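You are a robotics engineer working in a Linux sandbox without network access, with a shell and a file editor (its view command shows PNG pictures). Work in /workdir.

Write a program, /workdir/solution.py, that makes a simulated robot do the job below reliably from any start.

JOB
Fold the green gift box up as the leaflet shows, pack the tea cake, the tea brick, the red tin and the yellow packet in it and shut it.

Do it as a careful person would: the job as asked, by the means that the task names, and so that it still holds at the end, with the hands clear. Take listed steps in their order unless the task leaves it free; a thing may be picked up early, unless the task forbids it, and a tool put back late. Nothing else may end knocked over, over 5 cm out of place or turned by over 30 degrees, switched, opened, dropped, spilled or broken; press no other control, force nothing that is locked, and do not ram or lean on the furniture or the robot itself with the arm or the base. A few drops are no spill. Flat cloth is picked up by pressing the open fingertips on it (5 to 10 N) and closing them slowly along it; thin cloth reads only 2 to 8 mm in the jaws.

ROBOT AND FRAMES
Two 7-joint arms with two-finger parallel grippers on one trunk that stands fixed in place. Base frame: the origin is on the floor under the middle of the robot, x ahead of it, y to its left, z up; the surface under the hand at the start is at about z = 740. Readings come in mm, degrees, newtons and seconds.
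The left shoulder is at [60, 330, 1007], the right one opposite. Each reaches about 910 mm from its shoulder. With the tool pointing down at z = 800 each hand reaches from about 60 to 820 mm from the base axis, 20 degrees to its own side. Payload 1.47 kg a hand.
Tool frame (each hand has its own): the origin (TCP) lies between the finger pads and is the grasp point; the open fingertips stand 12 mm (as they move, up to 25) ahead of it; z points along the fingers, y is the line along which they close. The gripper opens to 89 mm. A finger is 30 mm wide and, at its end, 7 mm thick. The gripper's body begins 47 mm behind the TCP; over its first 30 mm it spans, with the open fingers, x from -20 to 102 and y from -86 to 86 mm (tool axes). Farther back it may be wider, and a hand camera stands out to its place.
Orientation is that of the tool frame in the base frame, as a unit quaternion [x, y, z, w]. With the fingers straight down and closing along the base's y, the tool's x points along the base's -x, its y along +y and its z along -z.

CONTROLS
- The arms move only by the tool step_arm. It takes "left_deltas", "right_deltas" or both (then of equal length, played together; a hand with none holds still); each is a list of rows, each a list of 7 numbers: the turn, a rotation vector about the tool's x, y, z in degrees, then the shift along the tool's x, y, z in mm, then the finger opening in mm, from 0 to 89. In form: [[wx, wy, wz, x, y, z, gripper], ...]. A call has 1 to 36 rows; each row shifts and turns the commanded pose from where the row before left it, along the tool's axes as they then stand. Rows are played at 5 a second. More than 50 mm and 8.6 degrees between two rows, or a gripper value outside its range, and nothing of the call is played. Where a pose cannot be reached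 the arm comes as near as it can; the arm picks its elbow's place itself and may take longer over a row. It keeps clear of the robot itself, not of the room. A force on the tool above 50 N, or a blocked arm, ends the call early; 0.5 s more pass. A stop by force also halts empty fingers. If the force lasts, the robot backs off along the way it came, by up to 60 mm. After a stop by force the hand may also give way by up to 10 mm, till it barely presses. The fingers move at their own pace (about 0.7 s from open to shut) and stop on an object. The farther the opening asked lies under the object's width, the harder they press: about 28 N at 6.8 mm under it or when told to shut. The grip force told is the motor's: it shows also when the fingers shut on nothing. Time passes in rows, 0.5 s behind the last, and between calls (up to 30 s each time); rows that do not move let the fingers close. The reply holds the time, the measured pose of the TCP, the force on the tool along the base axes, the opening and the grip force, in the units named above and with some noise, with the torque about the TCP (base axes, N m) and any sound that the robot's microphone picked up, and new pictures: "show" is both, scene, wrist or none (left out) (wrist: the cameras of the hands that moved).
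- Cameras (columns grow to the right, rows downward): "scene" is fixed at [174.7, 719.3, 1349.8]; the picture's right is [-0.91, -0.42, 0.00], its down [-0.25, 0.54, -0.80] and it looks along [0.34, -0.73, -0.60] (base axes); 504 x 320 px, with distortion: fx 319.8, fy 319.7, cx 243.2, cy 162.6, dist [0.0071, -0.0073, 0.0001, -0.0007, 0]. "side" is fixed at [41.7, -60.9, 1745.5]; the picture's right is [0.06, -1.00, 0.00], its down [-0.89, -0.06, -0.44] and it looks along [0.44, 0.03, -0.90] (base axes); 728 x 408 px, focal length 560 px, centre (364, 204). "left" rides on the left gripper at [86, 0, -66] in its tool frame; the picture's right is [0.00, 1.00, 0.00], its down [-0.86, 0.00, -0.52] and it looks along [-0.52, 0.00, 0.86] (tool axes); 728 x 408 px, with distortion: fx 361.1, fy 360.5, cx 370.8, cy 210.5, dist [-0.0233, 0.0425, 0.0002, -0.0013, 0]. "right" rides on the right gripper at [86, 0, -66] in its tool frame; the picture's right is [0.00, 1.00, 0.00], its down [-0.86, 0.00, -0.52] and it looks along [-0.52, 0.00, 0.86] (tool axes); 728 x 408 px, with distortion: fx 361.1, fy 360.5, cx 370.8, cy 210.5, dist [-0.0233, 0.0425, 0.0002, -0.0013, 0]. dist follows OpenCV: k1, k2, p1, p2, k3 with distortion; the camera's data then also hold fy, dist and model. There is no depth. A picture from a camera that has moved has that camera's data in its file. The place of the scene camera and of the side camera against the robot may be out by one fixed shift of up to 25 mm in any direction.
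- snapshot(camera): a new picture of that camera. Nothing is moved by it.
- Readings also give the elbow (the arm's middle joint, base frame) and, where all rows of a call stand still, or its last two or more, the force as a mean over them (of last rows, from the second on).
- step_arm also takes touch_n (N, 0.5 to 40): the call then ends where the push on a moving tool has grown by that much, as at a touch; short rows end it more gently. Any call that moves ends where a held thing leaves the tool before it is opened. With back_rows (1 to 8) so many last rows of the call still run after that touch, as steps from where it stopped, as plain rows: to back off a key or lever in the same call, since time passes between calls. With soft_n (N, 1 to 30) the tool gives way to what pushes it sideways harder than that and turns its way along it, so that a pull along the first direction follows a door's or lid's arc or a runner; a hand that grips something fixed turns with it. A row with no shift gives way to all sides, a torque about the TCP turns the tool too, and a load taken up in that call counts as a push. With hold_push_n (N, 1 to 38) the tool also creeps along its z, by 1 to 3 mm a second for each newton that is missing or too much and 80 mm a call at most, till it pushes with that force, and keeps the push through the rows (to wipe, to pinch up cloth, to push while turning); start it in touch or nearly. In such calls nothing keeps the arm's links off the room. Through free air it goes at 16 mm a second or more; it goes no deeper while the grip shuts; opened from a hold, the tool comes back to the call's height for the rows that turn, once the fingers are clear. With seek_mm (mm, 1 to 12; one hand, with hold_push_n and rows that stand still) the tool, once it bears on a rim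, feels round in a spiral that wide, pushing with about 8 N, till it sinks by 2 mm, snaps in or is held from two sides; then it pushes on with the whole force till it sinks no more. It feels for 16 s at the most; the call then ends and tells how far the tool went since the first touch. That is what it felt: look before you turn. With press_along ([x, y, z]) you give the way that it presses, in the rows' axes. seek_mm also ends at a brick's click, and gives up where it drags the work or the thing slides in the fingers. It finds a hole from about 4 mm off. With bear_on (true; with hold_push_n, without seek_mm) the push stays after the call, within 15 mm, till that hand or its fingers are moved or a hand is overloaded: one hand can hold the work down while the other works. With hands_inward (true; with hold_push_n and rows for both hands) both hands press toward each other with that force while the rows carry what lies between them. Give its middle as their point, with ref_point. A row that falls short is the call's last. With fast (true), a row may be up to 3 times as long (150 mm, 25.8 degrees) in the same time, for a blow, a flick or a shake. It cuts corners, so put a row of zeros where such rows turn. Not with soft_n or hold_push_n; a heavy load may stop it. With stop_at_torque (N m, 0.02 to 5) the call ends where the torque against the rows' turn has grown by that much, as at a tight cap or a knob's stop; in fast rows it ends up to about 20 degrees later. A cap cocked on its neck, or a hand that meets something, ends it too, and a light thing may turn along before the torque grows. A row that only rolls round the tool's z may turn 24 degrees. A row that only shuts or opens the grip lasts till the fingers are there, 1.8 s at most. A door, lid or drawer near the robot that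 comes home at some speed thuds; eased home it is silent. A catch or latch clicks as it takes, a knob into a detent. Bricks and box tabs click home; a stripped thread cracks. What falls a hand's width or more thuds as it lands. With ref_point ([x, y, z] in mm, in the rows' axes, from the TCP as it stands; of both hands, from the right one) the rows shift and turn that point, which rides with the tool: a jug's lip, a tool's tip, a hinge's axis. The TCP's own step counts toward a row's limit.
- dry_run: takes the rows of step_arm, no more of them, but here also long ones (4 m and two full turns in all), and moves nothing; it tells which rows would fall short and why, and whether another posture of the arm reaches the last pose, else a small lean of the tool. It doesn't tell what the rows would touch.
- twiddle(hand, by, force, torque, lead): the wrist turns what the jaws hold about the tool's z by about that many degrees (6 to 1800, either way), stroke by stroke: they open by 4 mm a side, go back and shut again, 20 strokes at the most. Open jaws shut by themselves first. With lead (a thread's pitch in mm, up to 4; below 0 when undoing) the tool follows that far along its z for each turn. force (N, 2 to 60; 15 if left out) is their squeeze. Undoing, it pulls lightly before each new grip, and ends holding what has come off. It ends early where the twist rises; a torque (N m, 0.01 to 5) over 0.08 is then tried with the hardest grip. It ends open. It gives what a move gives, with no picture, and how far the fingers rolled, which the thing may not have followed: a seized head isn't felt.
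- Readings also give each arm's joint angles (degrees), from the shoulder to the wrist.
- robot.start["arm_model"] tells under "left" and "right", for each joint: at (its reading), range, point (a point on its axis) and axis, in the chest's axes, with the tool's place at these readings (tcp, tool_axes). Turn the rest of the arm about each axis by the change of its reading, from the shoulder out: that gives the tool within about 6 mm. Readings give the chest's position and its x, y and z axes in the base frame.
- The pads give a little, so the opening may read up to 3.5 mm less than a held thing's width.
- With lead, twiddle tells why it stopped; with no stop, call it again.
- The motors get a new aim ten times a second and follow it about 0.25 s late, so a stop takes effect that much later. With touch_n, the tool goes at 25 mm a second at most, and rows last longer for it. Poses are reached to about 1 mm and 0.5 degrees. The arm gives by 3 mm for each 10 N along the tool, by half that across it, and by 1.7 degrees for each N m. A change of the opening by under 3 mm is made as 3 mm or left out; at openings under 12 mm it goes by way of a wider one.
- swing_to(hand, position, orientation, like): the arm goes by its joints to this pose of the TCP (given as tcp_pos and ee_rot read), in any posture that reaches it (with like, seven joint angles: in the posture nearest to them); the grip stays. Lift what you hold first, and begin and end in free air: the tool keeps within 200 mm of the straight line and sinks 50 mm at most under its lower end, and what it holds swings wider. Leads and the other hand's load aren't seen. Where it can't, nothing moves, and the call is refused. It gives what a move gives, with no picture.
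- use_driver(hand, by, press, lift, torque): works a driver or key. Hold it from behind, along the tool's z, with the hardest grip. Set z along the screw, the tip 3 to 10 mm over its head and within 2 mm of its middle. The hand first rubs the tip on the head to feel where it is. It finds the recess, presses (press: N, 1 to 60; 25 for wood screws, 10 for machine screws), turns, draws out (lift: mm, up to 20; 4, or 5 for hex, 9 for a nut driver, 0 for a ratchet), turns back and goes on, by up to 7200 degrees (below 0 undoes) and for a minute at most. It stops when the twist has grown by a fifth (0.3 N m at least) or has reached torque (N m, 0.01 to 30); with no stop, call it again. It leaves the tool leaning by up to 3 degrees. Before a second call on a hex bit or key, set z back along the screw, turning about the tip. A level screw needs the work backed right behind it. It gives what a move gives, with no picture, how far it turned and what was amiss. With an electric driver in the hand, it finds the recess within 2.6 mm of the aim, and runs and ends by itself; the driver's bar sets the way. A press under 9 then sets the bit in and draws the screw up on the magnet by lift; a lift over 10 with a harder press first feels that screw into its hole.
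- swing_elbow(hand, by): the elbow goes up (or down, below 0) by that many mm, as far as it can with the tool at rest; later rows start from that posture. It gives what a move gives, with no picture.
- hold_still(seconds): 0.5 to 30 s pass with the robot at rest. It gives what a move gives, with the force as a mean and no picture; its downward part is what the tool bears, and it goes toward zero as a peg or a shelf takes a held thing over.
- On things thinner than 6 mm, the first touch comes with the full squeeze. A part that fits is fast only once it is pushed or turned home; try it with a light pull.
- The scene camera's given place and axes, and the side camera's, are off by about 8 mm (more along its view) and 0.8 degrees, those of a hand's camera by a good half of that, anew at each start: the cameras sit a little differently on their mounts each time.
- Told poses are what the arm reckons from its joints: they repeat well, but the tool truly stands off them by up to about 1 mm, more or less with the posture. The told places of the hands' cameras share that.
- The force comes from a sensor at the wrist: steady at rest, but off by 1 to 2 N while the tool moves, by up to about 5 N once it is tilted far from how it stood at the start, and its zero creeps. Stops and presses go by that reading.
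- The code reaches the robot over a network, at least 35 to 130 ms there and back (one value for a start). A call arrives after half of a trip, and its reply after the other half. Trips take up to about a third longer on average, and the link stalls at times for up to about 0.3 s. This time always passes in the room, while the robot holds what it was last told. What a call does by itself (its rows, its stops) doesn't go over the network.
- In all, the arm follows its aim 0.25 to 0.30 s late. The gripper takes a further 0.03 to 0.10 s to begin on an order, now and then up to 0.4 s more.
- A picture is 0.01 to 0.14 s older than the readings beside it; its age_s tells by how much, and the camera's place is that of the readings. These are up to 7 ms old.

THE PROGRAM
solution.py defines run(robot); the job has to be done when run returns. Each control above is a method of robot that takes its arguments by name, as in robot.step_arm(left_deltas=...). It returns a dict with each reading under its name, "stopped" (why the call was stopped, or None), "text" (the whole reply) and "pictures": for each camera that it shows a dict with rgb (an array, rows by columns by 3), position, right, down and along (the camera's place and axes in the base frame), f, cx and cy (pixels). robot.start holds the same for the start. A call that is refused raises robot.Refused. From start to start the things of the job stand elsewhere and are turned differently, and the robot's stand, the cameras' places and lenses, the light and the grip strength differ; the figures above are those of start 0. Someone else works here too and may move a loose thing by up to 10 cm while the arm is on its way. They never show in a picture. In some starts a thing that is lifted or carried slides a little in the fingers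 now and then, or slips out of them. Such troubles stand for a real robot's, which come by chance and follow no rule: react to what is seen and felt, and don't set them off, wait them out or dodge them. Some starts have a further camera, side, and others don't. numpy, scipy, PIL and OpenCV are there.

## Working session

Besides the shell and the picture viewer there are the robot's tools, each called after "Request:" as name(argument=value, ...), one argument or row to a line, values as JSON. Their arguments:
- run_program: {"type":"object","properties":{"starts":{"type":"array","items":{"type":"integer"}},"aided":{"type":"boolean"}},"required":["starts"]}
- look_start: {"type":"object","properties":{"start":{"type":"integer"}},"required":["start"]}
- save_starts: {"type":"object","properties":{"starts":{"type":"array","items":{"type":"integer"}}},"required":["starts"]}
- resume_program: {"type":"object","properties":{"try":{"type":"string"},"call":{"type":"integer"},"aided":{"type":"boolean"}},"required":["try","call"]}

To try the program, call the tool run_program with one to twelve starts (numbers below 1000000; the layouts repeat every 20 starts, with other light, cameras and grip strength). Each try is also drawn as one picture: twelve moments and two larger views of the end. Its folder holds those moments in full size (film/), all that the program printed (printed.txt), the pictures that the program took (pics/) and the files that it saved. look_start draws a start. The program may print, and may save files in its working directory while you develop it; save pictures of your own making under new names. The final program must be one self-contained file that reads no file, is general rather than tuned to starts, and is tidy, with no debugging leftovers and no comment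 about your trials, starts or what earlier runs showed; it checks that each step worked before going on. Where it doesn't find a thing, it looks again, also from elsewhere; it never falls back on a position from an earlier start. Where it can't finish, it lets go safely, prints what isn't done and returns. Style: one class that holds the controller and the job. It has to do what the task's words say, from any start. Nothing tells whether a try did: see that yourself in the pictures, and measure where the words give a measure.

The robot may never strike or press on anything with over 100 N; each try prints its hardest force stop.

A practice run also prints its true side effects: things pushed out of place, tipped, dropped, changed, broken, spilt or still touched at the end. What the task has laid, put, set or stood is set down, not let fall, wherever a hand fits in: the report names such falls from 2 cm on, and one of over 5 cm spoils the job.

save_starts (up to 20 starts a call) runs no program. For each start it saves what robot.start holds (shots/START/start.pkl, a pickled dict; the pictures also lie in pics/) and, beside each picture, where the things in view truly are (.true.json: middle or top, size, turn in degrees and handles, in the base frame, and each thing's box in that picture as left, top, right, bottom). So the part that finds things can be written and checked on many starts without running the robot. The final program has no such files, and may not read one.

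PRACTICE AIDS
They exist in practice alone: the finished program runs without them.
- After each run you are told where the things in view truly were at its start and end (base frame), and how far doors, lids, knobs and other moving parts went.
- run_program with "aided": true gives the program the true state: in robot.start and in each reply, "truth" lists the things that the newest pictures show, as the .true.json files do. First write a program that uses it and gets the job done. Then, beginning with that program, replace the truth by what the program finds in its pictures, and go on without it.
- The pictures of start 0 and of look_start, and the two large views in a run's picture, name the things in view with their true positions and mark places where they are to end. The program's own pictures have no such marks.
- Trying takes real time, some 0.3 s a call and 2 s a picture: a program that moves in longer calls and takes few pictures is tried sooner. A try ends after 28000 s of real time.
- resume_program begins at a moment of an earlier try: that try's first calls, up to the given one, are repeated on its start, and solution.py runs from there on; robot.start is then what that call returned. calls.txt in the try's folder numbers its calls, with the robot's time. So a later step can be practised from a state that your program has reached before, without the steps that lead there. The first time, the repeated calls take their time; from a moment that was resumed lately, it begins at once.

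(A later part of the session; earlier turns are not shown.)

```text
  grip l [ -29.2 -322.9    2.9] F[-0.   0.2 -0.1] g52.0
  down l [-35.   36.6   5.4] F[-0.4  0.1 -0.1] g52.0
  look mis 0.004 vs truth -0.1 -0.1 0.0 vs last -0.1 -0.1 0.0 front=90 top=87 inner=93 tuck=83 rs=90 ls=90 rfe=90 lfe=90 rbe=94 lbe=91 rw=83 lw=88
== pack the yellow packet t=998 cpu=162
plan right 11 False 0
  grip r [225.5 328.1   2.9] F[ 0.1 -0.1 -0.2] g49.7
  down r [37.4 37.7  4.6] F[ 0.2 -0.2  0.6] g49.7
  look mis 0.004 vs truth 0.1 -0.0 -0.0 vs last 0.1 -0.0 -0.0 front=90 top=87 inner=93 tuck=83 rs=90 ls=90 rfe=90 lfe=90 rbe=95 lbe=91 rw=83 lw=88
== lift the lid t=1041 cpu=169
pair 28 ('left', 24, 24, 38, 0, 0, 0)
  hover mis 0.002 vs truth 1.1 0.3 0.1 vs last 1.1 0.3 0.1
  press l [  2.  -84.9  47.2] F[ 0.6 -3.3 18.3] g37.6
  hover mis 0.003 vs truth -1.1 0.3 0.2 vs last -1.1 0.3 0.2
  pinch r [ 83.  213.6  19.8] F[ 0.4 -0.4  0.1] g3.2 l [  2.2 -84.7  47.2] F[ 1.  -3.1 18. ] g37.6
  lift r [ 83.5 133.3 123.5] F[ 2.3  1.9 -0.3] g2.9 l [  2.2 -84.3  47.2] F[ 0.4 -2.4 17. ] g37.3
  look mis 0.003 vs truth 1.0 -1.1 -0.1 vs last 1.0 -1.1 -0.1 front=90 top=87 inner=93 back=16 lid=6 tuck=82 rs=90 ls=90 rfe=90 lfe=90 rbe=95 lbe=92 rw=84 lw=84
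== shut the lid t=1082 cpu=176
pair 27 ('left', 22, 23, 62, 0, 0, 0)
  hover mis 0.015 vs truth 0.2 0.5 -0.0 vs last 0.2 0.5 -0.0
  press l [  2.  -84.6  47.3] F[ 0.6 -3.3 17.9] g37.3
  hover mis 0.004 vs truth -0.9 1.4 -0.4 vs last -0.9 1.4 -0.4
  lost stopped in row 27 (left hand): the held thing left the tool; l F[ 0.2 -0.1  0.6] lag[-4.3  1.5 -9.5] r F[ 0.2  0.3 -0.2] lag[-16.4  -4.2  -0.4]
  spread r [-57.5  35.2  36.1] F[-0.4  0.2 -0.1] g0.0
  look mis 0.003 vs truth 5.2 -2.6 2.6 vs last 5.2 -2.6 2.6 front=90 top=87 inner=93 back=16 lid=5 tuck=82 rs=90 ls=90 rfe=90 lfe=90 rbe=95 lbe=91 rw=84 lw=84
pair 28 ('left', 22, 23, 67, 0, 0, 0)
  hover mis 0.005 vs truth 0.2 0.7 0.1 vs last 0.2 0.7 0.1
  press l [  1.  -83.5  47.7] F[ 1.2 -4.  19.9] g37.6
  hover mis 0.025 vs truth 2.9 5.8 -1.1 vs last 2.9 5.8 -1.1
  shift 4.9
  push r [-1.1 -9.6 94.8] F[-0.4  1.5  1.1] g35.6
  tuck r [ -1.6 -19.6  72. ] F[0.5 2.6 3. ] g36.0 l [  0.5 -83.8  48.4] F[ 1.3 -4.2 18.8] g37.3
  press r [ -1.3 -21.9  52.7] F[1.2 0.6 4.4] g36.0
  free r [ -1.8 -22.5  90. ] F[ 0.1  0.3 -0.2] g35.6
  look mis 0.007 vs truth 0.5 -1.0 -0.2 vs last 0.5 -1.0 -0.2 front=90 top=87 inner=93 back=91 lid=107 tuck=88 rs=90 ls=90 rfe=90 lfe=90 rbe=96 lbe=93 rw=91 lw=88
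The box is folded, packed and shut.
end t=1222 cpu=191 19:51:12

start 167: the program ran to its end; ended at 1282 s after 536 calls; force stops 2, the hardest at 50 N; side effects: none; picture: runs/082_start167/film.png
truly, at the start (base frame, mm): green gift box middle [527.0, 160.0, 741.0], turned 169.0 degrees; tea cake middle [485.0, 462.0, 750.0], turned -17.0 degrees; green gift box inside top [526.0, 158.0, 743.0], turned 169.0 degrees; tea brick middle [686.0, -163.0, 749.0], turned 86.0 degrees; red tin middle [595.0, 412.0, 750.0], turned 107.0 degrees; yellow packet middle [327.0, -131.0, 750.0], turned 113.0 degrees; green gift box lid middle [487.0, -41.0, 741.0], turned to 0.0 degrees (shut 90.0, open 0.0); green gift box right lid wing middle [388.0, -25.0, 741.0], turned to 0.0 degrees (shut 90.0, open 0.0); green gift box back wall middle [506.0, 57.0, 741.0], turned to -0.0 degrees (shut 90.0, open 0.0); green gift box lid flap middle [468.0, -135.0, 741.0], turned to 0.0 degrees (shut 90.0, open 0.0); green gift box right front ear middle [440.0, 287.0, 741.0], turned to -0.0 degrees (shut 90.0, open 0.0); green gift box right back ear middle [398.0, 79.0, 741.0], turned to 0.0 degrees (shut 90.0, open 0.0); green gift box left lid wing middle [584.0, -64.0, 741.0], turned to 0.0 degrees (shut 90.0, open 0.0); green gift box left back ear middle [614.0, 36.0, 741.0], turned to 0.0 degrees (shut 90.0, open 0.0); green gift box inner wall middle [558.0, 316.0, 741.0], turned to 0.0 degrees (shut 90.0, open 0.0); green gift box wall top middle [552.0, 290.0, 741.0], turned to -0.0 degrees (shut 90.0, open 0.0)
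truly, at the end (base frame, mm): green gift box middle [543.0, 162.0, 741.0], turned 171.0 degrees; tea cake middle [586.0, 189.0, 753.0], turned 18.0 degrees; green gift box inside top [543.0, 160.0, 743.0], turned 171.0 degrees; red tin middle [574.0, 120.0, 753.0], turned 97.0 degrees; yellow packet middle [502.0, 133.0, 753.0], turned 170.0 degrees; green gift box right front ear middle [499.0, 248.0, 765.0], turned to 89.6 degrees (shut 90.0, open 0.0); green gift box wall top middle [556.0, 239.0, 789.0], turned to 87.0 degrees (shut 90.0, open 0.0); green gift box front wall middle [557.0, 242.0, 765.0], turned to 89.4 degrees (shut 90.0, open 0.0); green gift box inner wall middle [556.0, 235.0, 766.0], turned to 92.1 degrees (shut 90.0, open 0.0); green gift box lid flap middle [555.0, 232.0, 763.0], turned to 88.3 degrees (shut 90.0, open 0.0); green gift box right side middle [458.0, 176.0, 765.0], turned to 89.5 degrees (shut 90.0, open 0.0); green gift box right lid wing middle [461.0, 173.0, 767.0], turned to 87.7 degrees (shut 90.0, open 0.0); green gift box lid middle [543.0, 157.0, 785.0], turned to 92.0 degrees (shut 90.0, open 0.0); green gift box left front ear middle [613.0, 230.0, 765.0], turned to 89.6 degrees (shut 90.0, open 0.0); green gift box right back ear middle [471.0, 95.0, 765.0], turned to 90.6 degrees (shut 90.0, open 0.0); green gift box left lid wing middle [625.0, 146.0, 767.0], turned to 87.7 degrees (shut 90.0, open 0.0)
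truly, parts that move: green gift box lid turns from 90 (shut) to 0 (open) degrees: 0 at the start, -1.8 to 92 on the way, 92 at the end; green gift box right lid wing turns from 90 (shut) to 0 (open) degrees: 0 at the start, 0 to 144.7 on the way, 87.7 at the end; green gift box back wall turns from 90 (shut) to 0 (open) degrees: -0 at the start, -0.4 to 90.6 on the way, 90.5 at the end; green gift box lid flap turns from 90 (shut) to 0 (open) degrees: 0 at the start, 0 to 141.9 on the way, 88.3 at the end; green gift box right front ear turns from 90 (shut) to 0 (open) degrees: -0 at the start, -53.4 to 152.2 on the way, 89.6 at the end; green gift box right back ear turns from 90 (shut) to 0 (open) degrees: 0 at the start, -53.3 to 156.2 on the way, 90.6 at the end; green gift box left lid wing turns from 90 (shut) to 0 (open) degrees: 0 at the start, 0 to 145.2 on the way, 87.7 at the end; green gift box left back ear turns from 90 (shut) to 0 (open) degrees: 0 at the start, -28.7 to 155.8 on the way, 90.5 at the end
air 26 ('left', 24, 22, 38, 0, 0, 0)
  hover mis 0.003 vs truth 0.1 -0.3 -0.0 vs last 0.1 -0.3 -0.0
  press l [  1.  -82.8  48.5] F[ 1.7 -3.5 19.3] g36.9
  hover mis 0.001 vs truth 1.7 -2.0 -0.2 vs last 1.7 -2.0 -0.2
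  pinch r [ 83.5 213.1  19.6] F[ 0.3 -1.2 -0.1] g2.7 l [  1.1 -82.5  48.4] F[ 1.3 -3.3 19. ] g36.9
CUT [] stopped in row 3 (left hand): the force on the tool passed its limit at 50 N (the readings are from after the stop); the commanded pose is now the measured one
  lift r [ 83.3 210.5  35.3] F[0.3 0.7 0.4] g2.7 l [  0.4 -80.9  49.8] F[-0.6 -0.2  1. ] g35.7
  look mis 0.002 vs truth 2.7 4.4 -0.4 vs last 2.7 4.4 -0.4 front=90 top=87 inner=93 lid=3 tuck=80 rs=90 ls=90 rfe=90 lfe=90 rbe=91 lbe=91 rw=85 lw=85
== lift the lid t=1096 cpu=186
pair 24 ('left', 22, 18, 73, 0, 0, 0)
  hover mis 0.004 vs truth 0.1 -1.9 0.2 vs last 0.1 -1.9 0.2
  press l [  0.6 -83.4  48.9] F[ 1.  -3.9 17.7] g36.3
  hover mis 0.002 vs truth 1.7 -3.1 -0.1 vs last 1.7 -3.1 -0.1
  pinch r [ 83.  213.1  19.8] F[-0.2 -1.1 -0.1] g2.7 l [  0.6 -83.   48.8] F[ 1.7 -3.6 19.5] g36.0
  lift r [ 82.6 135.2 124.3] F[0.2 3.  0. ] g3.3 l [  0.7 -81.6  48.5] F[ 0.4 -2.  17.7] g36.0
  look mis 0.002 vs truth 0.4 -2.2 0.0 vs last 0.4 -2.2 0.0 front=90 top=87 inner=93 back=20 lid=3 tuck=80 rs=90 ls=90 rfe=90 lfe=90 rbe=91 lbe=90 rw=85 lw=84
== shut the lid t=1146 cpu=194
pair 27 ('left', 22, 22, 62, 0, 0, 0)
  hover mis 0.002 vs truth -0.6 -2.1 0.0 vs last -0.6 -2.1 0.0
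  press l [  1.9 -82.2  48.2] F[ 1.4 -3.5 19.7] g37.2
  hover mis 0.008 vs truth 1.1 -0.3 -0.1 vs last 1.1 -0.3 -0.1
  spread r [-58.9  34.7  36.4] F[-0.1 -0.   0.5] g0.0
  look mis 0.003 vs truth 2.5 -2.9 1.6 vs last 2.5 -2.9 1.6 front=90 top=87 inner=93 back=19 lid=4 tuck=81 rs=90 ls=90 rfe=90 lfe=90 rbe=90 lbe=90 rw=85 lw=83
pair 28 ('left', 22, 22, 67, 0, 0, 0)
  hover mis 0.004 vs truth -0.8 -2.0 -0.3 vs last -0.8 -2.0 -0.3
  press l [  0.9 -82.9  48.5] F[ 1.4 -2.  17.5] g36.9
  hover mis 0.017 vs truth 4.3 4.3 -1.7 vs last 4.3 4.3 -1.7
  shift 7.6
  push r [-0.8 -8.9 94.8] F[-0.2  1.6  0.9] g36.3
  tuck r [ -0.7 -18.7  71.3] F[-0.7  1.8  2.3] g36.3 l [  0.6 -82.6  49.2] F[ 2.5 -3.2 17.3] g36.9
  press r [ -1.  -21.8  53.3] F[0.1 1.6 4.7] g36.3
  free r [ -0.2 -21.8  89.9] F[ 0.1 -0.1 -0.3] g36.3
  look mis 0.003 vs truth 0.9 -0.2 -0.3 vs last 0.9 -0.2 -0.3 front=90 top=87 inner=93 back=90 lid=90 tuck=89 rs=90 ls=90 rfe=90 lfe=90 rbe=90 lbe=93 rw=87 lw=88
The box is folded, packed and shut.
end t=1282 cpu=212 19:52:25

start 169: the program ran to its end; ended at 1310 s after 540 calls; force stops 0; side effects: none; picture: runs/082_start169/film.png
truly, at the start (base frame, mm): green gift box middle [487.0, 138.0, 741.0], turned 172.0 degrees; tea cake middle [585.0, 487.0, 750.0], turned 109.0 degrees; green gift box inside top [487.0, 136.0, 743.0], turned 172.0 degrees; tea brick middle [709.0, -243.0, 749.0], turned -151.0 degrees; red tin middle [487.0, 417.0, 750.0], turned -170.0 degrees; yellow packet middle [540.0, -285.0, 750.0], turned 57.0 degrees; green gift box lid middle [458.0, -65.0, 741.0], turned to -0.0 degrees (shut 90.0, open 0.0); green gift box lid flap middle [445.0, -160.0, 741.0], turned to 0.0 degrees (shut 90.0, open 0.0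); green gift box right lid wing middle [359.0, -54.0, 741.0], turned to 0.0 degrees (shut 90.0, open 0.0); green gift box left lid wing middle [557.0, -82.0, 741.0], turned to 0.0 degrees (shut 90.0, open 0.0); green gift box back wall middle [472.0, 34.0, 741.0], turned to -0.0 degrees (shut 90.0, open 0.0); green gift box right back ear middle [363.0, 50.0, 741.0], turned to 0.0 degrees (shut 90.0, open 0.0); green gift box left back ear middle [581.0, 19.0, 741.0], turned to 0.0 degrees (shut 90.0, open 0.0); green gift box right side middle [378.0, 153.0, 741.0], turned to 0.0 degrees (shut 90.0, open 0.0); green gift box left side middle [596.0, 123.0, 741.0], turned to 0.0 degrees (shut 90.0, open 0.0); green gift box inner wall middle [509.0, 295.0, 741.0], turned to 0.0 degrees (shut 90.0, open 0.0)
truly, at the end (base frame, mm): green gift box middle [490.0, 135.0, 741.0], turned 173.0 degrees; tea cake middle [529.0, 163.0, 753.0], turned 146.0 degrees; green gift box inside top [490.0, 133.0, 743.0], turned 173.0 degrees; tea brick middle [455.0, 169.0, 752.0], turned -97.0 degrees; red tin middle [518.0, 95.0, 753.0], turned -175.0 degrees; yellow packet middle [447.0, 101.0, 753.0], turned -97.0 degrees; green gift box wall top middle [500.0, 212.0, 788.0], turned to 91.8 degrees (shut 90.0, open 0.0); green gift box right front ear middle [443.0, 220.0, 765.0], turned to 89.6 degrees (shut 90.0, open 0.0); green gift box front wall middle [501.0, 216.0, 765.0], turned to 89.4 degrees (shut 90.0, open 0.0); green gift box inner wall middle [500.0, 209.0, 765.0], turned to 87.3 degrees (shut 90.0, open 0.0); green gift box lid flap middle [500.0, 205.0, 763.0], turned to 88.4 degrees (shut 90.0, open 0.0); green gift box left front ear middle [557.0, 205.0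, 765.0], turned to 89.6 degrees (shut 90.0, open 0.0); green gift box right side middle [404.0, 146.0, 765.0], turned to 89.6 degrees (shut 90.0, open 0.0); green gift box right lid wing middle [408.0, 143.0, 767.0], turned to 87.7 degrees (shut 90.0, open 0.0); green gift box lid middle [490.0, 130.0, 785.0], turned to 91.9 degrees (shut 90.0, open 0.0); green gift box left side middle [576.0, 123.0, 765.0], turned to 89.5 degrees (shut 90.0, open 0.0)
truly, parts that move: green gift box lid turns from 90 (shut) to 0 (open) degrees: -0 at the start, -0.8 to 91.9 on the way, 91.9 at the end; green gift box lid flap turns from 90 (shut) to 0 (open) degrees: 0 at the start, 0 to 141.2 on the way, 88.4 at the end; green gift box right lid wing turns from 90 (shut) to 0 (open) degrees: 0 at the start, -0.1 to 146 on the way, 87.7 at the end; green gift box left lid wing turns from 90 (shut) to 0 (open) degrees: 0 at the start, 0 to 147.8 on the way, 87.7 at the end; green gift box back wall turns from 90 (shut) to 0 (open) degrees: -0 at the start, -0.8 to 90.6 on the way, 90.6 at the end; green gift box right back ear turns from 90 (shut) to 0 (open) degrees: 0 at the start, -50.8 to 158.5 on the way, 92.9 at the end; green gift box left back ear turns from 90 (shut) to 0 (open) degrees: 0 at the start, -34.3 to 158.3 on the way, 92.3 at the end; green gift box right side turns from 90 (shut) to 0 (open) degrees: 0 at the start, 0 to 152.4 on the way, 89.6 at the end
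3 vs truth 0.1 0.0 -0.1 vs last 0.1 0.0 -0.1 front=90 top=87 inner=93 tuck=83 rs=90 ls=90 rfe=90 lfe=90 rbe=93 lbe=92 rw=85 lw=89
== pack the red tin t=1041 cpu=174
  red tin 0.69 [488. 418.] 
  grip l [  35.1 -274.2    3.1] F[-0.2 -0.  -0.2] g52.1
  down l [-34.7  37.3  13.3] F[-0.1 -0.2  0. ] g51.4
  look mis 0.003 vs truth -0.1 0.1 0.1 vs last -0.1 0.1 0.1 front=90 top=87 inner=93 tuck=82 rs=90 ls=90 rfe=90 lfe=90 rbe=93 lbe=93 rw=85 lw=89
== pack the yellow packet t=1074 cpu=179
  grip r [-111.   412.5    2.9] F[ 0.1  0.1 -0.2] g49.7
  down r [38.4 39.   4.8] F[ 0.4 -0.4 -0.3] g49.7
  look mis 0.002 vs truth -0.2 0.0 -0.0 vs last -0.2 0.0 -0.0 front=90 top=87 inner=93 tuck=82 rs=90 ls=90 rfe=90 lfe=90 rbe=93 lbe=93 rw=86 lw=89
== lift the lid t=1121 cpu=185
pair 28 ('left', 22, 22, 106, 0, 0, 1)
  hover mis 0.001 vs truth 0.9 -0.4 0.0 vs last 0.9 -0.4 0.0
  press l [  0.9 -83.6  47.9] F[ 2.2 -1.7 18.2] g37.1
  hover mis 0.009 vs truth -1.5 -1.9 -0.1 vs last -1.5 -1.9 -0.1
  pinch r [-83.  213.4  20. ] F[ 1.1 -0.9 -0.4] g2.8 l [  0.6 -83.1  47.9] F[ 1.6 -1.2 18. ] g37.1
  lift r [-84.3 134.4 124.9] F[-1.9  2.4  0.1] g3.1 l [  0.3 -83.4  47.7] F[ 1.  -1.2 17.3] g37.1
  look mis 0.003 vs truth 1.4 -0.5 0.4 vs last 1.4 -0.5 0.4 front=90 top=87 inner=93 back=19 lid=1 tuck=82 rs=90 ls=90 rfe=90 lfe=90 rbe=92 lbe=92 rw=85 lw=87
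== shut the lid t=1172 cpu=192
pair 28 ('left', 22, 24, 62, 0, 0, 0)
  hover mis 0.001 vs truth 0.7 -0.7 0.0 vs last 0.7 -0.7 0.0
  press l [  2.2 -82.5  47.8] F[ 0.8 -2.5 19.2] g37.1
  hover mis 0.006 vs truth 0.0 -1.5 -0.3 vs last 0.0 -1.5 -0.3
  spread r [-57.8  34.8  36.8] F[-0.1  0.4 -0.2] g0.0
  look mis 0.004 vs truth 1.6 -3.8 0.3 vs last 1.6 -3.8 0.3 front=90 top=87 inner=93 back=17 lid=3 tuck=81 rs=90 ls=90 rfe=90 lfe=90 rbe=93 lbe=92 rw=86 lw=87
pair 28 ('left', 22, 22, 67, 0, 0, 0)
  hover mis 0.001 vs truth 0.8 -0.0 0.0 vs last 0.8 -0.0 0.0
  press l [  1.9 -82.5  47.9] F[ 2.3 -2.6 20.3] g37.1
  hover mis 0.012 vs truth -1.5 1.6 0.4 vs last -1.5 1.6 0.4
  push r [ 1.4 -9.4 95.4] F[-0.2  1.6  0.9] g36.0
  tuck r [  1.1 -19.2  73.1] F[-0.1  3.2  3.7] g36.0 l [  2.  -82.5  48.5] F[ 2.1 -4.  21.9] g37.4
  press r [  1.1 -22.5  53.4] F[1.3 2.  4.9] g36.0
  free r [  1.5 -22.8  91.1] F[-0.2  0.4  0.3] g36.0
  look mis 0.005 vs truth 0.9 -1.2 -0.4 vs last 0.9 -1.2 -0.4 front=90 top=87 inner=93 back=91 lid=88 tuck=88 rs=90 ls=90 rfe=90 lfe=90 rbe=92 lbe=94 rw=88 lw=88
The box is folded, packed and shut.
end t=1310 cpu=210 19:53:26

start 170: the program ran to its end; ended at 1251 s after 511 calls; force stops 0; side effects: none; picture: runs/082_start170/film.png
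truly, at the start (base frame, mm): green gift box middle [506.0, 76.0, 741.0], turned 174.0 degrees; tea cake middle [635.0, 419.0, 750.0], turned -40.0 degrees; green gift box inside top [506.0, 75.0, 743.0], turned 174.0 degrees; tea brick middle [616.0, -298.0, 749.0], turned -143.0 degrees; red tin middle [544.0, 364.0, 750.0], turned 26.0 degrees; yellow packet middle [414.0, -298.0, 750.0], turned 106.0 degrees; green gift box right lid wing middle [384.0, -120.0, 741.0], turned to 0.0 degrees (shut 90.0, open 0.0); green gift box right back ear middle [385.0, -16.0, 741.0], turned to 0.0 degrees (shut 90.0, open 0.0); green gift box right front ear middle [408.0, 195.0, 741.0], turned to -0.0 degrees (shut 90.0, open 0.0); green gift box lid middle [484.0, -128.0, 741.0], turned to 0.0 degrees (shut 90.0, open 0.0); green gift box back wall middle [495.0, -28.0, 741.0], turned to -0.0 degrees (shut 90.0, open 0.0); green gift box lid flap middle [474.0, -223.0, 741.0], turned to 0.0 degrees (shut 90.0, open 0.0); green gift box inner wall middle [523.0, 234.0, 741.0], turned to 0.0 degrees (shut 90.0, open 0.0); green gift box wall top middle [520.0, 208.0, 741.0], turned to -0.0 degrees (shut 90.0, open 0.0); green gift box front wall middle [517.0, 181.0, 741.0], turned to -0.0 degrees (shut 90.0, open 0.0); green gift box right side middle [396.0, 88.0, 741.0], turned to 0.0 degrees (shut 90.0, open 0.0)
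truly, at the end (base frame, mm): green gift box middle [518.0, 67.0, 741.0], turned 177.0 degrees; tea cake middle [558.0, 98.0, 753.0], turned -88.0 degrees; green gift box inside top [518.0, 66.0, 743.0], turned 177.0 degrees; tea brick middle [482.0, 102.0, 752.0], turned -94.0 degrees; red tin middle [553.0, 30.0, 753.0], turned 23.0 degrees; yellow packet middle [482.0, 34.0, 753.0], turned 86.0 degrees; green gift box wall top middle [522.0, 146.0, 789.0], turned to 88.2 degrees (shut 90.0, open 0.0); green gift box right front ear middle [465.0, 149.0, 765.0], turned to 89.6 degrees (shut 90.0, open 0.0); green gift box front wall middle [522.0, 149.0, 765.0], turned to 89.4 degrees (shut 90.0, open 0.0); green gift box inner wall middle [522.0, 142.0, 766.0], turned to 90.9 degrees (shut 90.0, open 0.0); green gift box lid flap middle [522.0, 139.0, 763.0], turned to 88.3 degrees (shut 90.0, open 0.0); green gift box left front ear middle [580.0, 142.0, 765.0], turned to 89.6 degrees (shut 90.0, open 0.0); green gift box right side middle [431.0, 72.0, 765.0], turned to 89.5 degrees (shut 90.0, open 0.0); green gift box right lid wing middle [435.0, 70.0, 767.0], turned to 87.7 degrees (shut 90.0, open 0.0); green gift box lid middle [517.0, 63.0, 785.0], turned to 92.0 degrees (shut 90.0, open 0.0); green gift box left lid wing middle [600.0, 60.0, 767.0], turned to 87.7 degrees (shut 90.0, open 0.0)
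truly, parts that move: green gift box right lid wing turns from 90 (shut) to 0 (open) degrees: 0 at the start, 0 to 141.9 on the way, 87.7 at the end; green gift box right back ear turns from 90 (shut) to 0 (open) degrees: 0 at the start, -53.6 to 158.4 on the way, 92.3 at the end; green gift box right front ear turns from 90 (shut) to 0 (open) degrees: -0 at the start, -53.7 to 151.7 on the way, 89.6 at the end; green gift box lid turns from 90 (shut) to 0 (open) degrees: 0 at the start, -0.8 to 92 on the way, 92 at the end; green gift box back wall turns from 90 (shut) to 0 (open) degrees: -0 at the start, -0.8 to 90.6 on the way, 90.5 at the end; green gift box lid flap turns from 90 (shut) to 0 (open) degrees: 0 at the start, 0 to 140.6 on the way, 88.3 at the end; green gift box inner wall turns from 90 (shut) to 0 (open) degrees: 0 at the start, 0 to 107.5 on the way, 90.9 at the end; green gift box wall top turns from 90 (shut) to 0 (open) degrees: -0 at the start, -0 to 97.9 on the way, 88.2 at the end
g35.5
  hover mis 0.001 vs truth 0.5 -2.4 0.2 vs last 0.5 -2.4 0.2
  pinch r [ 83.2 213.3  20.6] F[-0.7 -0.5  1.8] g2.9 l [  3.4 -82.5  46.9] F[ 1.8 -2.6 18. ] g35.5
  lift r [ 83.2 135.2 125.1] F[ 1.5  3.8 -1.7] g2.9 l [  3.2 -81.8  46.8] F[ 1.3 -1.2 17.7] g35.1
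  look mis 0.003 vs truth 0.3 -2.7 -0.2 vs last 0.3 -2.7 -0.2 front=90 top=87 inner=93 back=20 tuck=81 rs=90 ls=90 rfe=90 lfe=90 rbe=93 lbe=90 rw=83 lw=85
== shut the lid t=1019 cpu=158
pair 28 ('left', 22, 24, 62, 0, 0, 0)
  hover mis 0.002 vs truth -0.3 -0.7 0.0 vs last -0.3 -0.7 0.0
  press l [  2.3 -82.8  47.3] F[ 0.9 -3.  19.7] g37.6
  hover mis 0.011 vs truth 0.6 0.4 -0.3 vs last 0.6 0.4 -0.3
  spread r [-58.4  35.   36.6] F[-0.1 -0.  -0.1] g0.0
  look mis 0.004 vs truth 1.9 -3.5 1.2 vs last 1.9 -3.5 1.2 front=90 top=87 inner=93 back=19 lid=3 tuck=81 rs=90 ls=90 rfe=90 lfe=90 rbe=93 lbe=90 rw=83 lw=85
pair 28 ('left', 22, 22, 67, 0, 0, 0)
  hover mis 0.003 vs truth -0.2 -0.8 0.0 vs last -0.2 -0.8 0.0
  press l [  2.1 -82.8  47.2] F[ 1.2 -3.1 19.6] g37.6
  hover mis 0.008 vs truth 3.7 10.1 -2.7 vs last 3.7 10.1 -2.7
  shift 16.3
Trouble while trying to shut the lid: the box seems to have moved.
  look mis 0.004 vs truth 0.6 -0.2 -0.0 vs last 0.6 -0.2 -0.0 front=90 top=87 inner=93 back=18 lid=3 tuck=81 rs=90 ls=90 rfe=90 lfe=90 rbe=92 lbe=90 rw=83 lw=85
== shut the lid t=1112 cpu=174
pair 25 ('left', 22, 20, 62, 0, 0, 0)
  hover mis 0.002 vs truth -0.8 -0.8 -0.1 vs last -0.8 -0.8 -0.1
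  press l [  2.  -81.8  47.8] F[ 1.6 -4.1 19.2] g37.2
  hover mis 0.011 vs truth 0.5 0.4 -0.2 vs last 0.5 0.4 -0.2
  spread r [-58.1  35.5  34.9] F[0.2 0.1 0. ] g0.0
  look mis 0.004 vs truth 1.7 -4.3 1.5 vs last 1.7 -4.3 1.5 front=90 top=87 inner=93 back=21 tuck=81 rs=90 ls=90 rfe=90 lfe=90 rbe=92 lbe=90 rw=82 lw=85
pair 24 ('left', 22, 18, 67, 0, 0, 0)
  hover mis 0.002 vs truth 0.1 -0.9 -0.2 vs last 0.1 -0.9 -0.2
  press l [  2.  -82.6  47.7] F[ 0.3 -2.5 17.8] g37.2
  hover mis 0.007 vs truth 0.0 9.9 -1.6 vs last 0.0 9.9 -1.6
  shift 13.8
  push r [-0.2 -8.8 94. ] F[-0.3  1.7  1.6] g35.5
  tuck r [ -0.3 -18.1  70.7] F[-0.5  1.6  2.9] g35.5 l [  2.  -82.7  48.6] F[ 2.  -4.2 18.9] g37.2
  press r [ -1.4 -21.1  53.2] F[1.6 2.9 7. ] g35.9
  free r [ -0.3 -21.   88.4] F[ 0.1 -0.3 -0.2] g35.5
  look mis 0.007 vs truth 0.7 -0.7 -0.4 vs last 0.7 -0.7 -0.4 front=90 top=87 inner=93 back=90 lid=109 tuck=88 rs=90 ls=90 rfe=90 lfe=90 rbe=91 lbe=90 rw=88 lw=88
The box is folded, packed and shut.
end t=1251 cpu=190 19:51:14

start 172: the program ran to its end; ended at 1260 s after 510 calls; force stops 0; side effects: none; picture: runs/082_start172/film.png
truly, at the start (base frame, mm): green gift box middle [528.0, -16.0, 741.0], turned -163.0 degrees; tea cake middle [430.0, 251.0, 750.0], turned 19.0 degrees; green gift box inside top [528.0, -17.0, 743.0], turned -163.0 degrees; tea brick middle [418.0, -522.0, 749.0], turned -88.0 degrees; red tin middle [541.0, 360.0, 750.0], turned -34.0 degrees; yellow packet middle [409.0, -325.0, 750.0], turned -169.0 degrees; green gift box inner wall middle [482.0, 136.0, 741.0], turned to 0.0 degrees (shut 90.0, open 0.0); green gift box wall top middle [490.0, 111.0, 741.0], turned to -0.0 degrees (shut 90.0, open 0.0);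 green gift box front wall middle [497.0, 85.0, 741.0], turned to -0.0 degrees (shut 90.0, open 0.0); green gift box left front ear middle [602.0, 119.0, 741.0], turned to -0.0 degrees (shut 90.0, open 0.0); green gift box right front ear middle [391.0, 55.0, 741.0], turned to -0.0 degrees (shut 90.0, open 0.0); green gift box left side middle [633.0, 16.0, 741.0], turned to 0.0 degrees (shut 90.0, open 0.0); green gift box right back ear middle [453.0, -148.0, 741.0], turned to 0.0 degrees (shut 90.0, open 0.0); green gift box right lid wing middle [492.0, -244.0, 741.0], turned to 0.0 degrees (shut 90.0, open 0.0); green gift box right side middle [422.0, -48.0, 741.0], turned to 0.0 degrees (shut 90.0, open 0.0); green gift box back wall middle [558.0, -116.0, 741.0], turned to -0.0 degrees (shut 90.0, open 0.0)
truly, at the end (base frame, mm): green gift box middle [494.0, 17.0, 741.0], turned -165.0 degrees; tea cake middle [520.0, 58.0, 753.0], turned 79.0 degrees; green gift box inside top [494.0, 15.0, 743.0], turned -165.0 degrees; tea brick middle [452.0, 36.0, 752.0], turned -76.0 degrees; red tin middle [537.0, -8.0, 753.0], turned -19.0 degrees; yellow packet middle [468.0, -30.0, 753.0], turned 15.0 degrees; green gift box wall top middle [474.0, 93.0, 789.0], turned to 88.5 degrees (shut 90.0, open 0.0); green gift box front wall middle [473.0, 96.0, 765.0], turned to 89.4 degrees (shut 90.0, open 0.0); green gift box left front ear middle [529.0, 108.0, 765.0], turned to 89.6 degrees (shut 90.0, open 0.0); green gift box inner wall middle [475.0, 89.0, 766.0], turned to 90.7 degrees (shut 90.0, open 0.0); green gift box lid flap middle [475.0, 86.0, 763.0], turned to 88.4 degrees (shut 90.0, open 0.0); green gift box right front ear middle [418.0, 78.0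, 765.0], turned to 89.6 degrees (shut 90.0, open 0.0); green gift box right back ear middle [455.0, -73.0, 765.0], turned to 92.6 degrees (shut 90.0, open 0.0); green gift box back wall middle [515.0, -62.0, 765.0], turned to 90.6 degrees (shut 90.0, open 0.0); green gift box lid middle [495.0, 13.0, 785.0], turned to 91.9 degrees (shut 90.0, open 0.0)
truly, parts that move: green gift box inner wall turns from 90 (shut) to 0 (open) degrees: 0 at the start, -0.1 to 108.2 on the way, 90.7 at the end; green gift box wall top turns from 90 (shut) to 0 (open) degrees: -0 at the start, -0 to 97.8 on the way, 88.5 at the end; green gift box front wall turns from 90 (shut) to 0 (open) degrees: -0 at the start, -0.2 to 90.6 on the way, 89.4 at the end; green gift box left front ear turns from 90 (shut) to 0 (open) degrees: -0 at the start, -49.4 to 151.8 on the way, 89.6 at the end; green gift box right front ear turns from 90 (shut) to 0 (open) degrees: -0 at the start, -56.4 to 153.7 on the way, 89.6 at the end; green gift box left side turns from 90 (shut) to 0 (open) degrees: 0 at the start, 0 to 152.2 on the way, 89.5 at the end; green gift box right back ear turns from 90 (shut) to 0 (open) degrees: 0 at the start, -56.3 to 157.9 on the way, 92.6 at the end; green gift box right lid wing turns from 90 (shut) to 0 (open) degrees: 0 at the start, 0 to 146.6 on the way, 87.7 at the end
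.2 0.  0. ] g42.0
  look mis 0.003 vs truth 0.0 0.1 0.1 vs last 0.0 0.1 0.1 front=90 top=87 inner=93 tuck=83 rs=90 ls=90 rfe=90 lfe=90 rbe=95 lbe=93 rw=85 lw=86
== pack the red tin t=986 cpu=155
  grip l [-131.3 -313.3    3.2] F[ 0.2 -0.1 -0.5] g51.7
  down l [-35.3  37.    4.6] F[0.1 0.3 0.2] g51.7
  look mis 0.003 vs truth -0.0 -0.0 -0.0 vs last -0.0 -0.0 -0.0 front=90 top=87 inner=93 tuck=82 rs=90 ls=90 rfe=90 lfe=90 rbe=95 lbe=93 rw=86 lw=86
== pack the yellow packet t=1020 cpu=160
  grip r [159.2 320.5   3.7] F[ 0.4  0.2 -0.2] g49.6
  down r [37.3 38.4  5.6] F[ 0.6 -0.2  0.9] g49.6
  look mis 0.003 vs truth 0.1 -0.2 -0.0 vs last 0.1 -0.2 -0.0 front=90 top=87 inner=93 tuck=83 rs=90 ls=90 rfe=90 lfe=90 rbe=95 lbe=93 rw=85 lw=87
== lift the lid t=1067 cpu=165
pair 28 ('left', 22, 23, 90, 0, 0, 0)
  hover mis 0.001 vs truth -0.2 0.3 0.1 vs last -0.2 0.3 0.1
  press l [  1.  -83.6  47.5] F[ 1.5 -3.6 20.2] g37.6
  hover mis 0.012 vs truth -0.2 -1.8 0.2 vs last -0.2 -1.8 0.2
  pinch r [ 82.5 213.7  19.5] F[ 0.9 -0.5  0.3] g2.7 l [  1.1 -83.4  47.4] F[ 1.3 -3.2 19.7] g37.6
  lift r [ 83.3 134.1 125.1] F[ 0.9  3.4 -1.6] g2.7 l [  1.1 -82.7  47.2] F[ 0.4 -1.3 18.7] g37.6
  look mis 0.002 vs truth 0.8 -1.8 0.0 vs last 0.8 -1.8 0.0 front=90 top=87 inner=93 back=20 lid=1 tuck=84 rs=90 ls=90 rfe=90 lfe=90 rbe=96 lbe=94 rw=86 lw=85
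== shut the lid t=1121 cpu=172
pair 27 ('left', 22, 23, 62, 0, 0, 0)
  hover mis 0.001 vs truth -0.3 0.6 0.1 vs last -0.3 0.6 0.1
  press l [  1.9 -83.4  47.8] F[ 0.1 -3.1 18.1] g37.6
  hover mis 0.006 vs truth 1.5 -0.2 -0.1 vs last 1.5 -0.2 -0.1
  spread r [-57.6  35.5  36.1] F[ 0.7  0.  -0.7] g0.0
  look mis 0.003 vs truth 3.2 -4.1 1.3 vs last 3.2 -4.1 1.3 front=90 top=87 inner=93 back=21 tuck=84 rs=90 ls=90 rfe=90 lfe=90 rbe=95 lbe=94 rw=86 lw=85
pair 28 ('left', 22, 23, 67, 0, 0, 0)
  hover mis 0.002 vs truth 0.3 0.6 0.1 vs last 0.3 0.6 0.1
  press l [  1.4 -82.7  47.9] F[ 0.6 -2.5 18.7] g37.2
  hover mis 0.009 vs truth -3.0 3.8 -0.3 vs last -3.0 3.8 -0.3
  shift 5.8
  push r [ 1.  -9.7 95.1] F[-0.2  1.   0.3] g36.0
  tuck r [  0.6 -19.2  72.4] F[0.7 1.5 4.2] g36.0 l [  1.3 -82.9  48.6] F[ 1.3 -5.6 20.5] g37.2
  press r [  0.6 -21.9  53.5] F[1.6 1.3 5.9] g36.0
  free r [  0.8 -22.1  90.2] F[ 0.   0.  -0.2] g35.5
  look mis 0.004 vs truth 0.6 -0.4 -0.2 vs last 0.6 -0.4 -0.2 front=90 top=87 inner=93 back=91 lid=93 tuck=88 rs=90 ls=90 rfe=90 lfe=90 rbe=95 lbe=94 rw=88 lw=88
The box is folded, packed and shut.
end t=1260 cpu=188 19:51:30

start 177: the program ran to its end; ended at 1299 s after 545 calls; force stops 0; side effects: none; picture: runs/082_start177/film.png
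truly, at the start (base frame, mm): green gift box middle [442.0, 172.0, 741.0], turned 167.0 degrees; tea cake middle [468.0, 459.0, 750.0], turned 158.0 degrees; green gift box inside top [442.0, 171.0, 743.0], turned 167.0 degrees; tea brick middle [418.0, -205.0, 749.0], turned 11.0 degrees; red tin middle [286.0, 424.0, 750.0], turned -150.0 degrees; yellow packet middle [266.0, -248.0, 750.0], turned 90.0 degrees; green gift box lid middle [395.0, -27.0, 741.0], turned to 0.0 degrees (shut 90.0, open 0.0); green gift box lid flap middle [373.0, -120.0, 741.0], turned to 0.0 degrees (shut 90.0, open 0.0); green gift box left lid wing middle [492.0, -53.0, 741.0], turned to 0.0 degrees (shut 90.0, open 0.0); green gift box right lid wing middle [297.0, -7.0, 741.0], turned to 0.0 degrees (shut 90.0, open 0.0); green gift box back wall middle [418.0, 70.0, 741.0], turned to -0.0 degrees (shut 90.0, open 0.0); green gift box left back ear middle [525.0, 45.0, 741.0], turned to 0.0 degrees (shut 90.0, open 0.0); green gift box right back ear middle [311.0, 96.0, 741.0], turned to 0.0 degrees (shut 90.0, open 0.0); green gift box left side middle [550.0, 147.0, 741.0], turned to 0.0 degrees (shut 90.0, open 0.0); green gift box right side middle [335.0, 198.0, 741.0], turned to 0.0 degrees (shut 90.0, open 0.0)
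truly, at the end (base frame, mm): green gift box middle [484.0, 161.0, 741.0], turned 171.0 degrees; tea cake middle [526.0, 188.0, 753.0], turned -165.0 degrees; green gift box inside top [484.0, 159.0, 743.0], turned 171.0 degrees; tea brick middle [451.0, 192.0, 752.0], turned 81.0 degrees; red tin middle [516.0, 119.0, 753.0], turned -113.0 degrees; yellow packet middle [446.0, 131.0, 753.0], turned -9.0 degrees; green gift box wall top middle [496.0, 239.0, 789.0], turned to 87.5 degrees (shut 90.0, open 0.0); green gift box right front ear middle [439.0, 247.0, 765.0], turned to 89.6 degrees (shut 90.0, open 0.0); green gift box front wall middle [497.0, 242.0, 765.0], turned to 89.4 degrees (shut 90.0, open 0.0); green gift box inner wall middle [496.0, 235.0, 766.0], turned to 91.6 degrees (shut 90.0, open 0.0); green gift box lid flap middle [495.0, 232.0, 763.0], turned to 88.3 degrees (shut 90.0, open 0.0); green gift box left front ear middle [553.0, 230.0, 765.0], turned to 89.6 degrees (shut 90.0, open 0.0); green gift box right side middle [399.0, 174.0, 765.0], turned to 89.6 degrees (shut 90.0, open 0.0); green gift box right lid wing middle [402.0, 171.0, 767.0], turned to 87.8 degrees (shut 90.0, open 0.0); green gift box lid middle [484.0, 157.0, 785.0], turned to 92.0 degrees (shut 90.0, open 0.0); green gift box left lid wing middle [566.0, 147.0, 767.0], turned to 87.7 degrees (shut 90.0, open 0.0)
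truly, parts that move: green gift box lid turns from 90 (shut) to 0 (open) degrees: 0 at the start, -1 to 92 on the way, 92 at the end; green gift box lid flap turns from 90 (shut) to 0 (open) degrees: 0 at the start, 0 to 139.9 on the way, 88.3 at the end; green gift box left lid wing turns from 90 (shut) to 0 (open) degrees: 0 at the start, 0 to 147.4 on the way, 87.7 at the end; green gift box right lid wing turns from 90 (shut) to 0 (open) degrees: 0 at the start, 0 to 144.5 on the way, 87.8 at the end; green gift box back wall turns from 90 (shut) to 0 (open) degrees: -0 at the start, -0.7 to 90.6 on the way, 90.5 at the end; green gift box left back ear turns from 90 (shut) to 0 (open) degrees: 0 at the start, -35.8 to 150.7 on the way, 90 at the end; green gift box right back ear turns from 90 (shut) to 0 (open) degrees: 0 at the start, -46.5 to 161.5 on the way, 94.3 at the end; green gift box left side turns from 90 (shut) to 0 (open) degrees: 0 at the start, 0 to 148.6 on the way, 89.4 at the end
mis 0.001 vs truth -1.3 -1.9 0.1 vs last -1.3 -1.9 0.1
  pinch r [-82.9 213.2  20.1] F[ 0.8 -1.   0.3] g2.7 l [  2.7 -81.6  46.8] F[ 0.8 -2.6 17.5] g37.1
  lift r [-84.5 134.7 124. ] F[-1.6  1.9 -0.8] g3.1 l [  2.1 -81.8  46.7] F[-0.  -3.  17.5] g37.1
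  look mis 0.002 vs truth 1.7 -3.0 0.6 vs last 1.7 -3.0 0.6 front=90 top=87 inner=93 back=19 tuck=81 rs=90 ls=90 rfe=90 lfe=90 rbe=95 lbe=88 rw=84 lw=85
== shut the lid t=1068 cpu=180
pair 28 ('left', 22, 24, 62, 0, 0, 0)
  hover mis 0.002 vs truth -0.9 -1.3 -0.3 vs last -0.9 -1.3 -0.3
  press l [  1.8 -82.5  47.5] F[ 2.1 -3.  20.6] g37.1
  hover mis 0.007 vs truth 0.5 -1.4 -0.1 vs last 0.5 -1.4 -0.1
  spread r [-58.4  35.6  35. ] F[-0.   0.1  0.2] g0.0
  look mis 0.003 vs truth 2.6 -2.8 1.2 vs last 2.6 -2.8 1.2 front=90 top=87 inner=93 back=18 lid=1 tuck=81 rs=90 ls=90 rfe=90 lfe=90 rbe=95 lbe=87 rw=85 lw=85
pair 28 ('left', 22, 22, 67, 0, 0, 0)
  hover mis 0.003 vs truth -1.0 -1.8 -0.4 vs last -1.0 -1.8 -0.4
  press l [  2.3 -82.1  47.6] F[ 1.4 -3.  20.1] g37.1
  hover mis 0.027 vs truth 1.2 7.5 -1.0 vs last 1.2 7.5 -1.0
  shift 9.4
Trouble while trying to shut the lid: the box seems to have moved.
  look mis 0.003 vs truth 0.4 -0.7 -0.1 vs last 0.4 -0.7 -0.1 front=90 top=87 inner=93 back=18 lid=1 tuck=81 rs=90 ls=90 rfe=90 lfe=90 rbe=95 lbe=87 rw=85 lw=85
== shut the lid t=1159 cpu=194
pair 25 ('left', 22, 20, 62, 0, 0, 0)
  hover mis 0.003 vs truth -1.0 -1.9 -0.2 vs last -1.0 -1.9 -0.2
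  press l [  1.1 -82.2  47.6] F[ 2.  -4.3 20. ] g36.4
  hover mis 0.008 vs truth 0.1 -1.5 -0.0 vs last 0.1 -1.5 -0.0
  spread r [-58.1  35.6  36.1] F[-0.1  0.3 -0.2] g0.0
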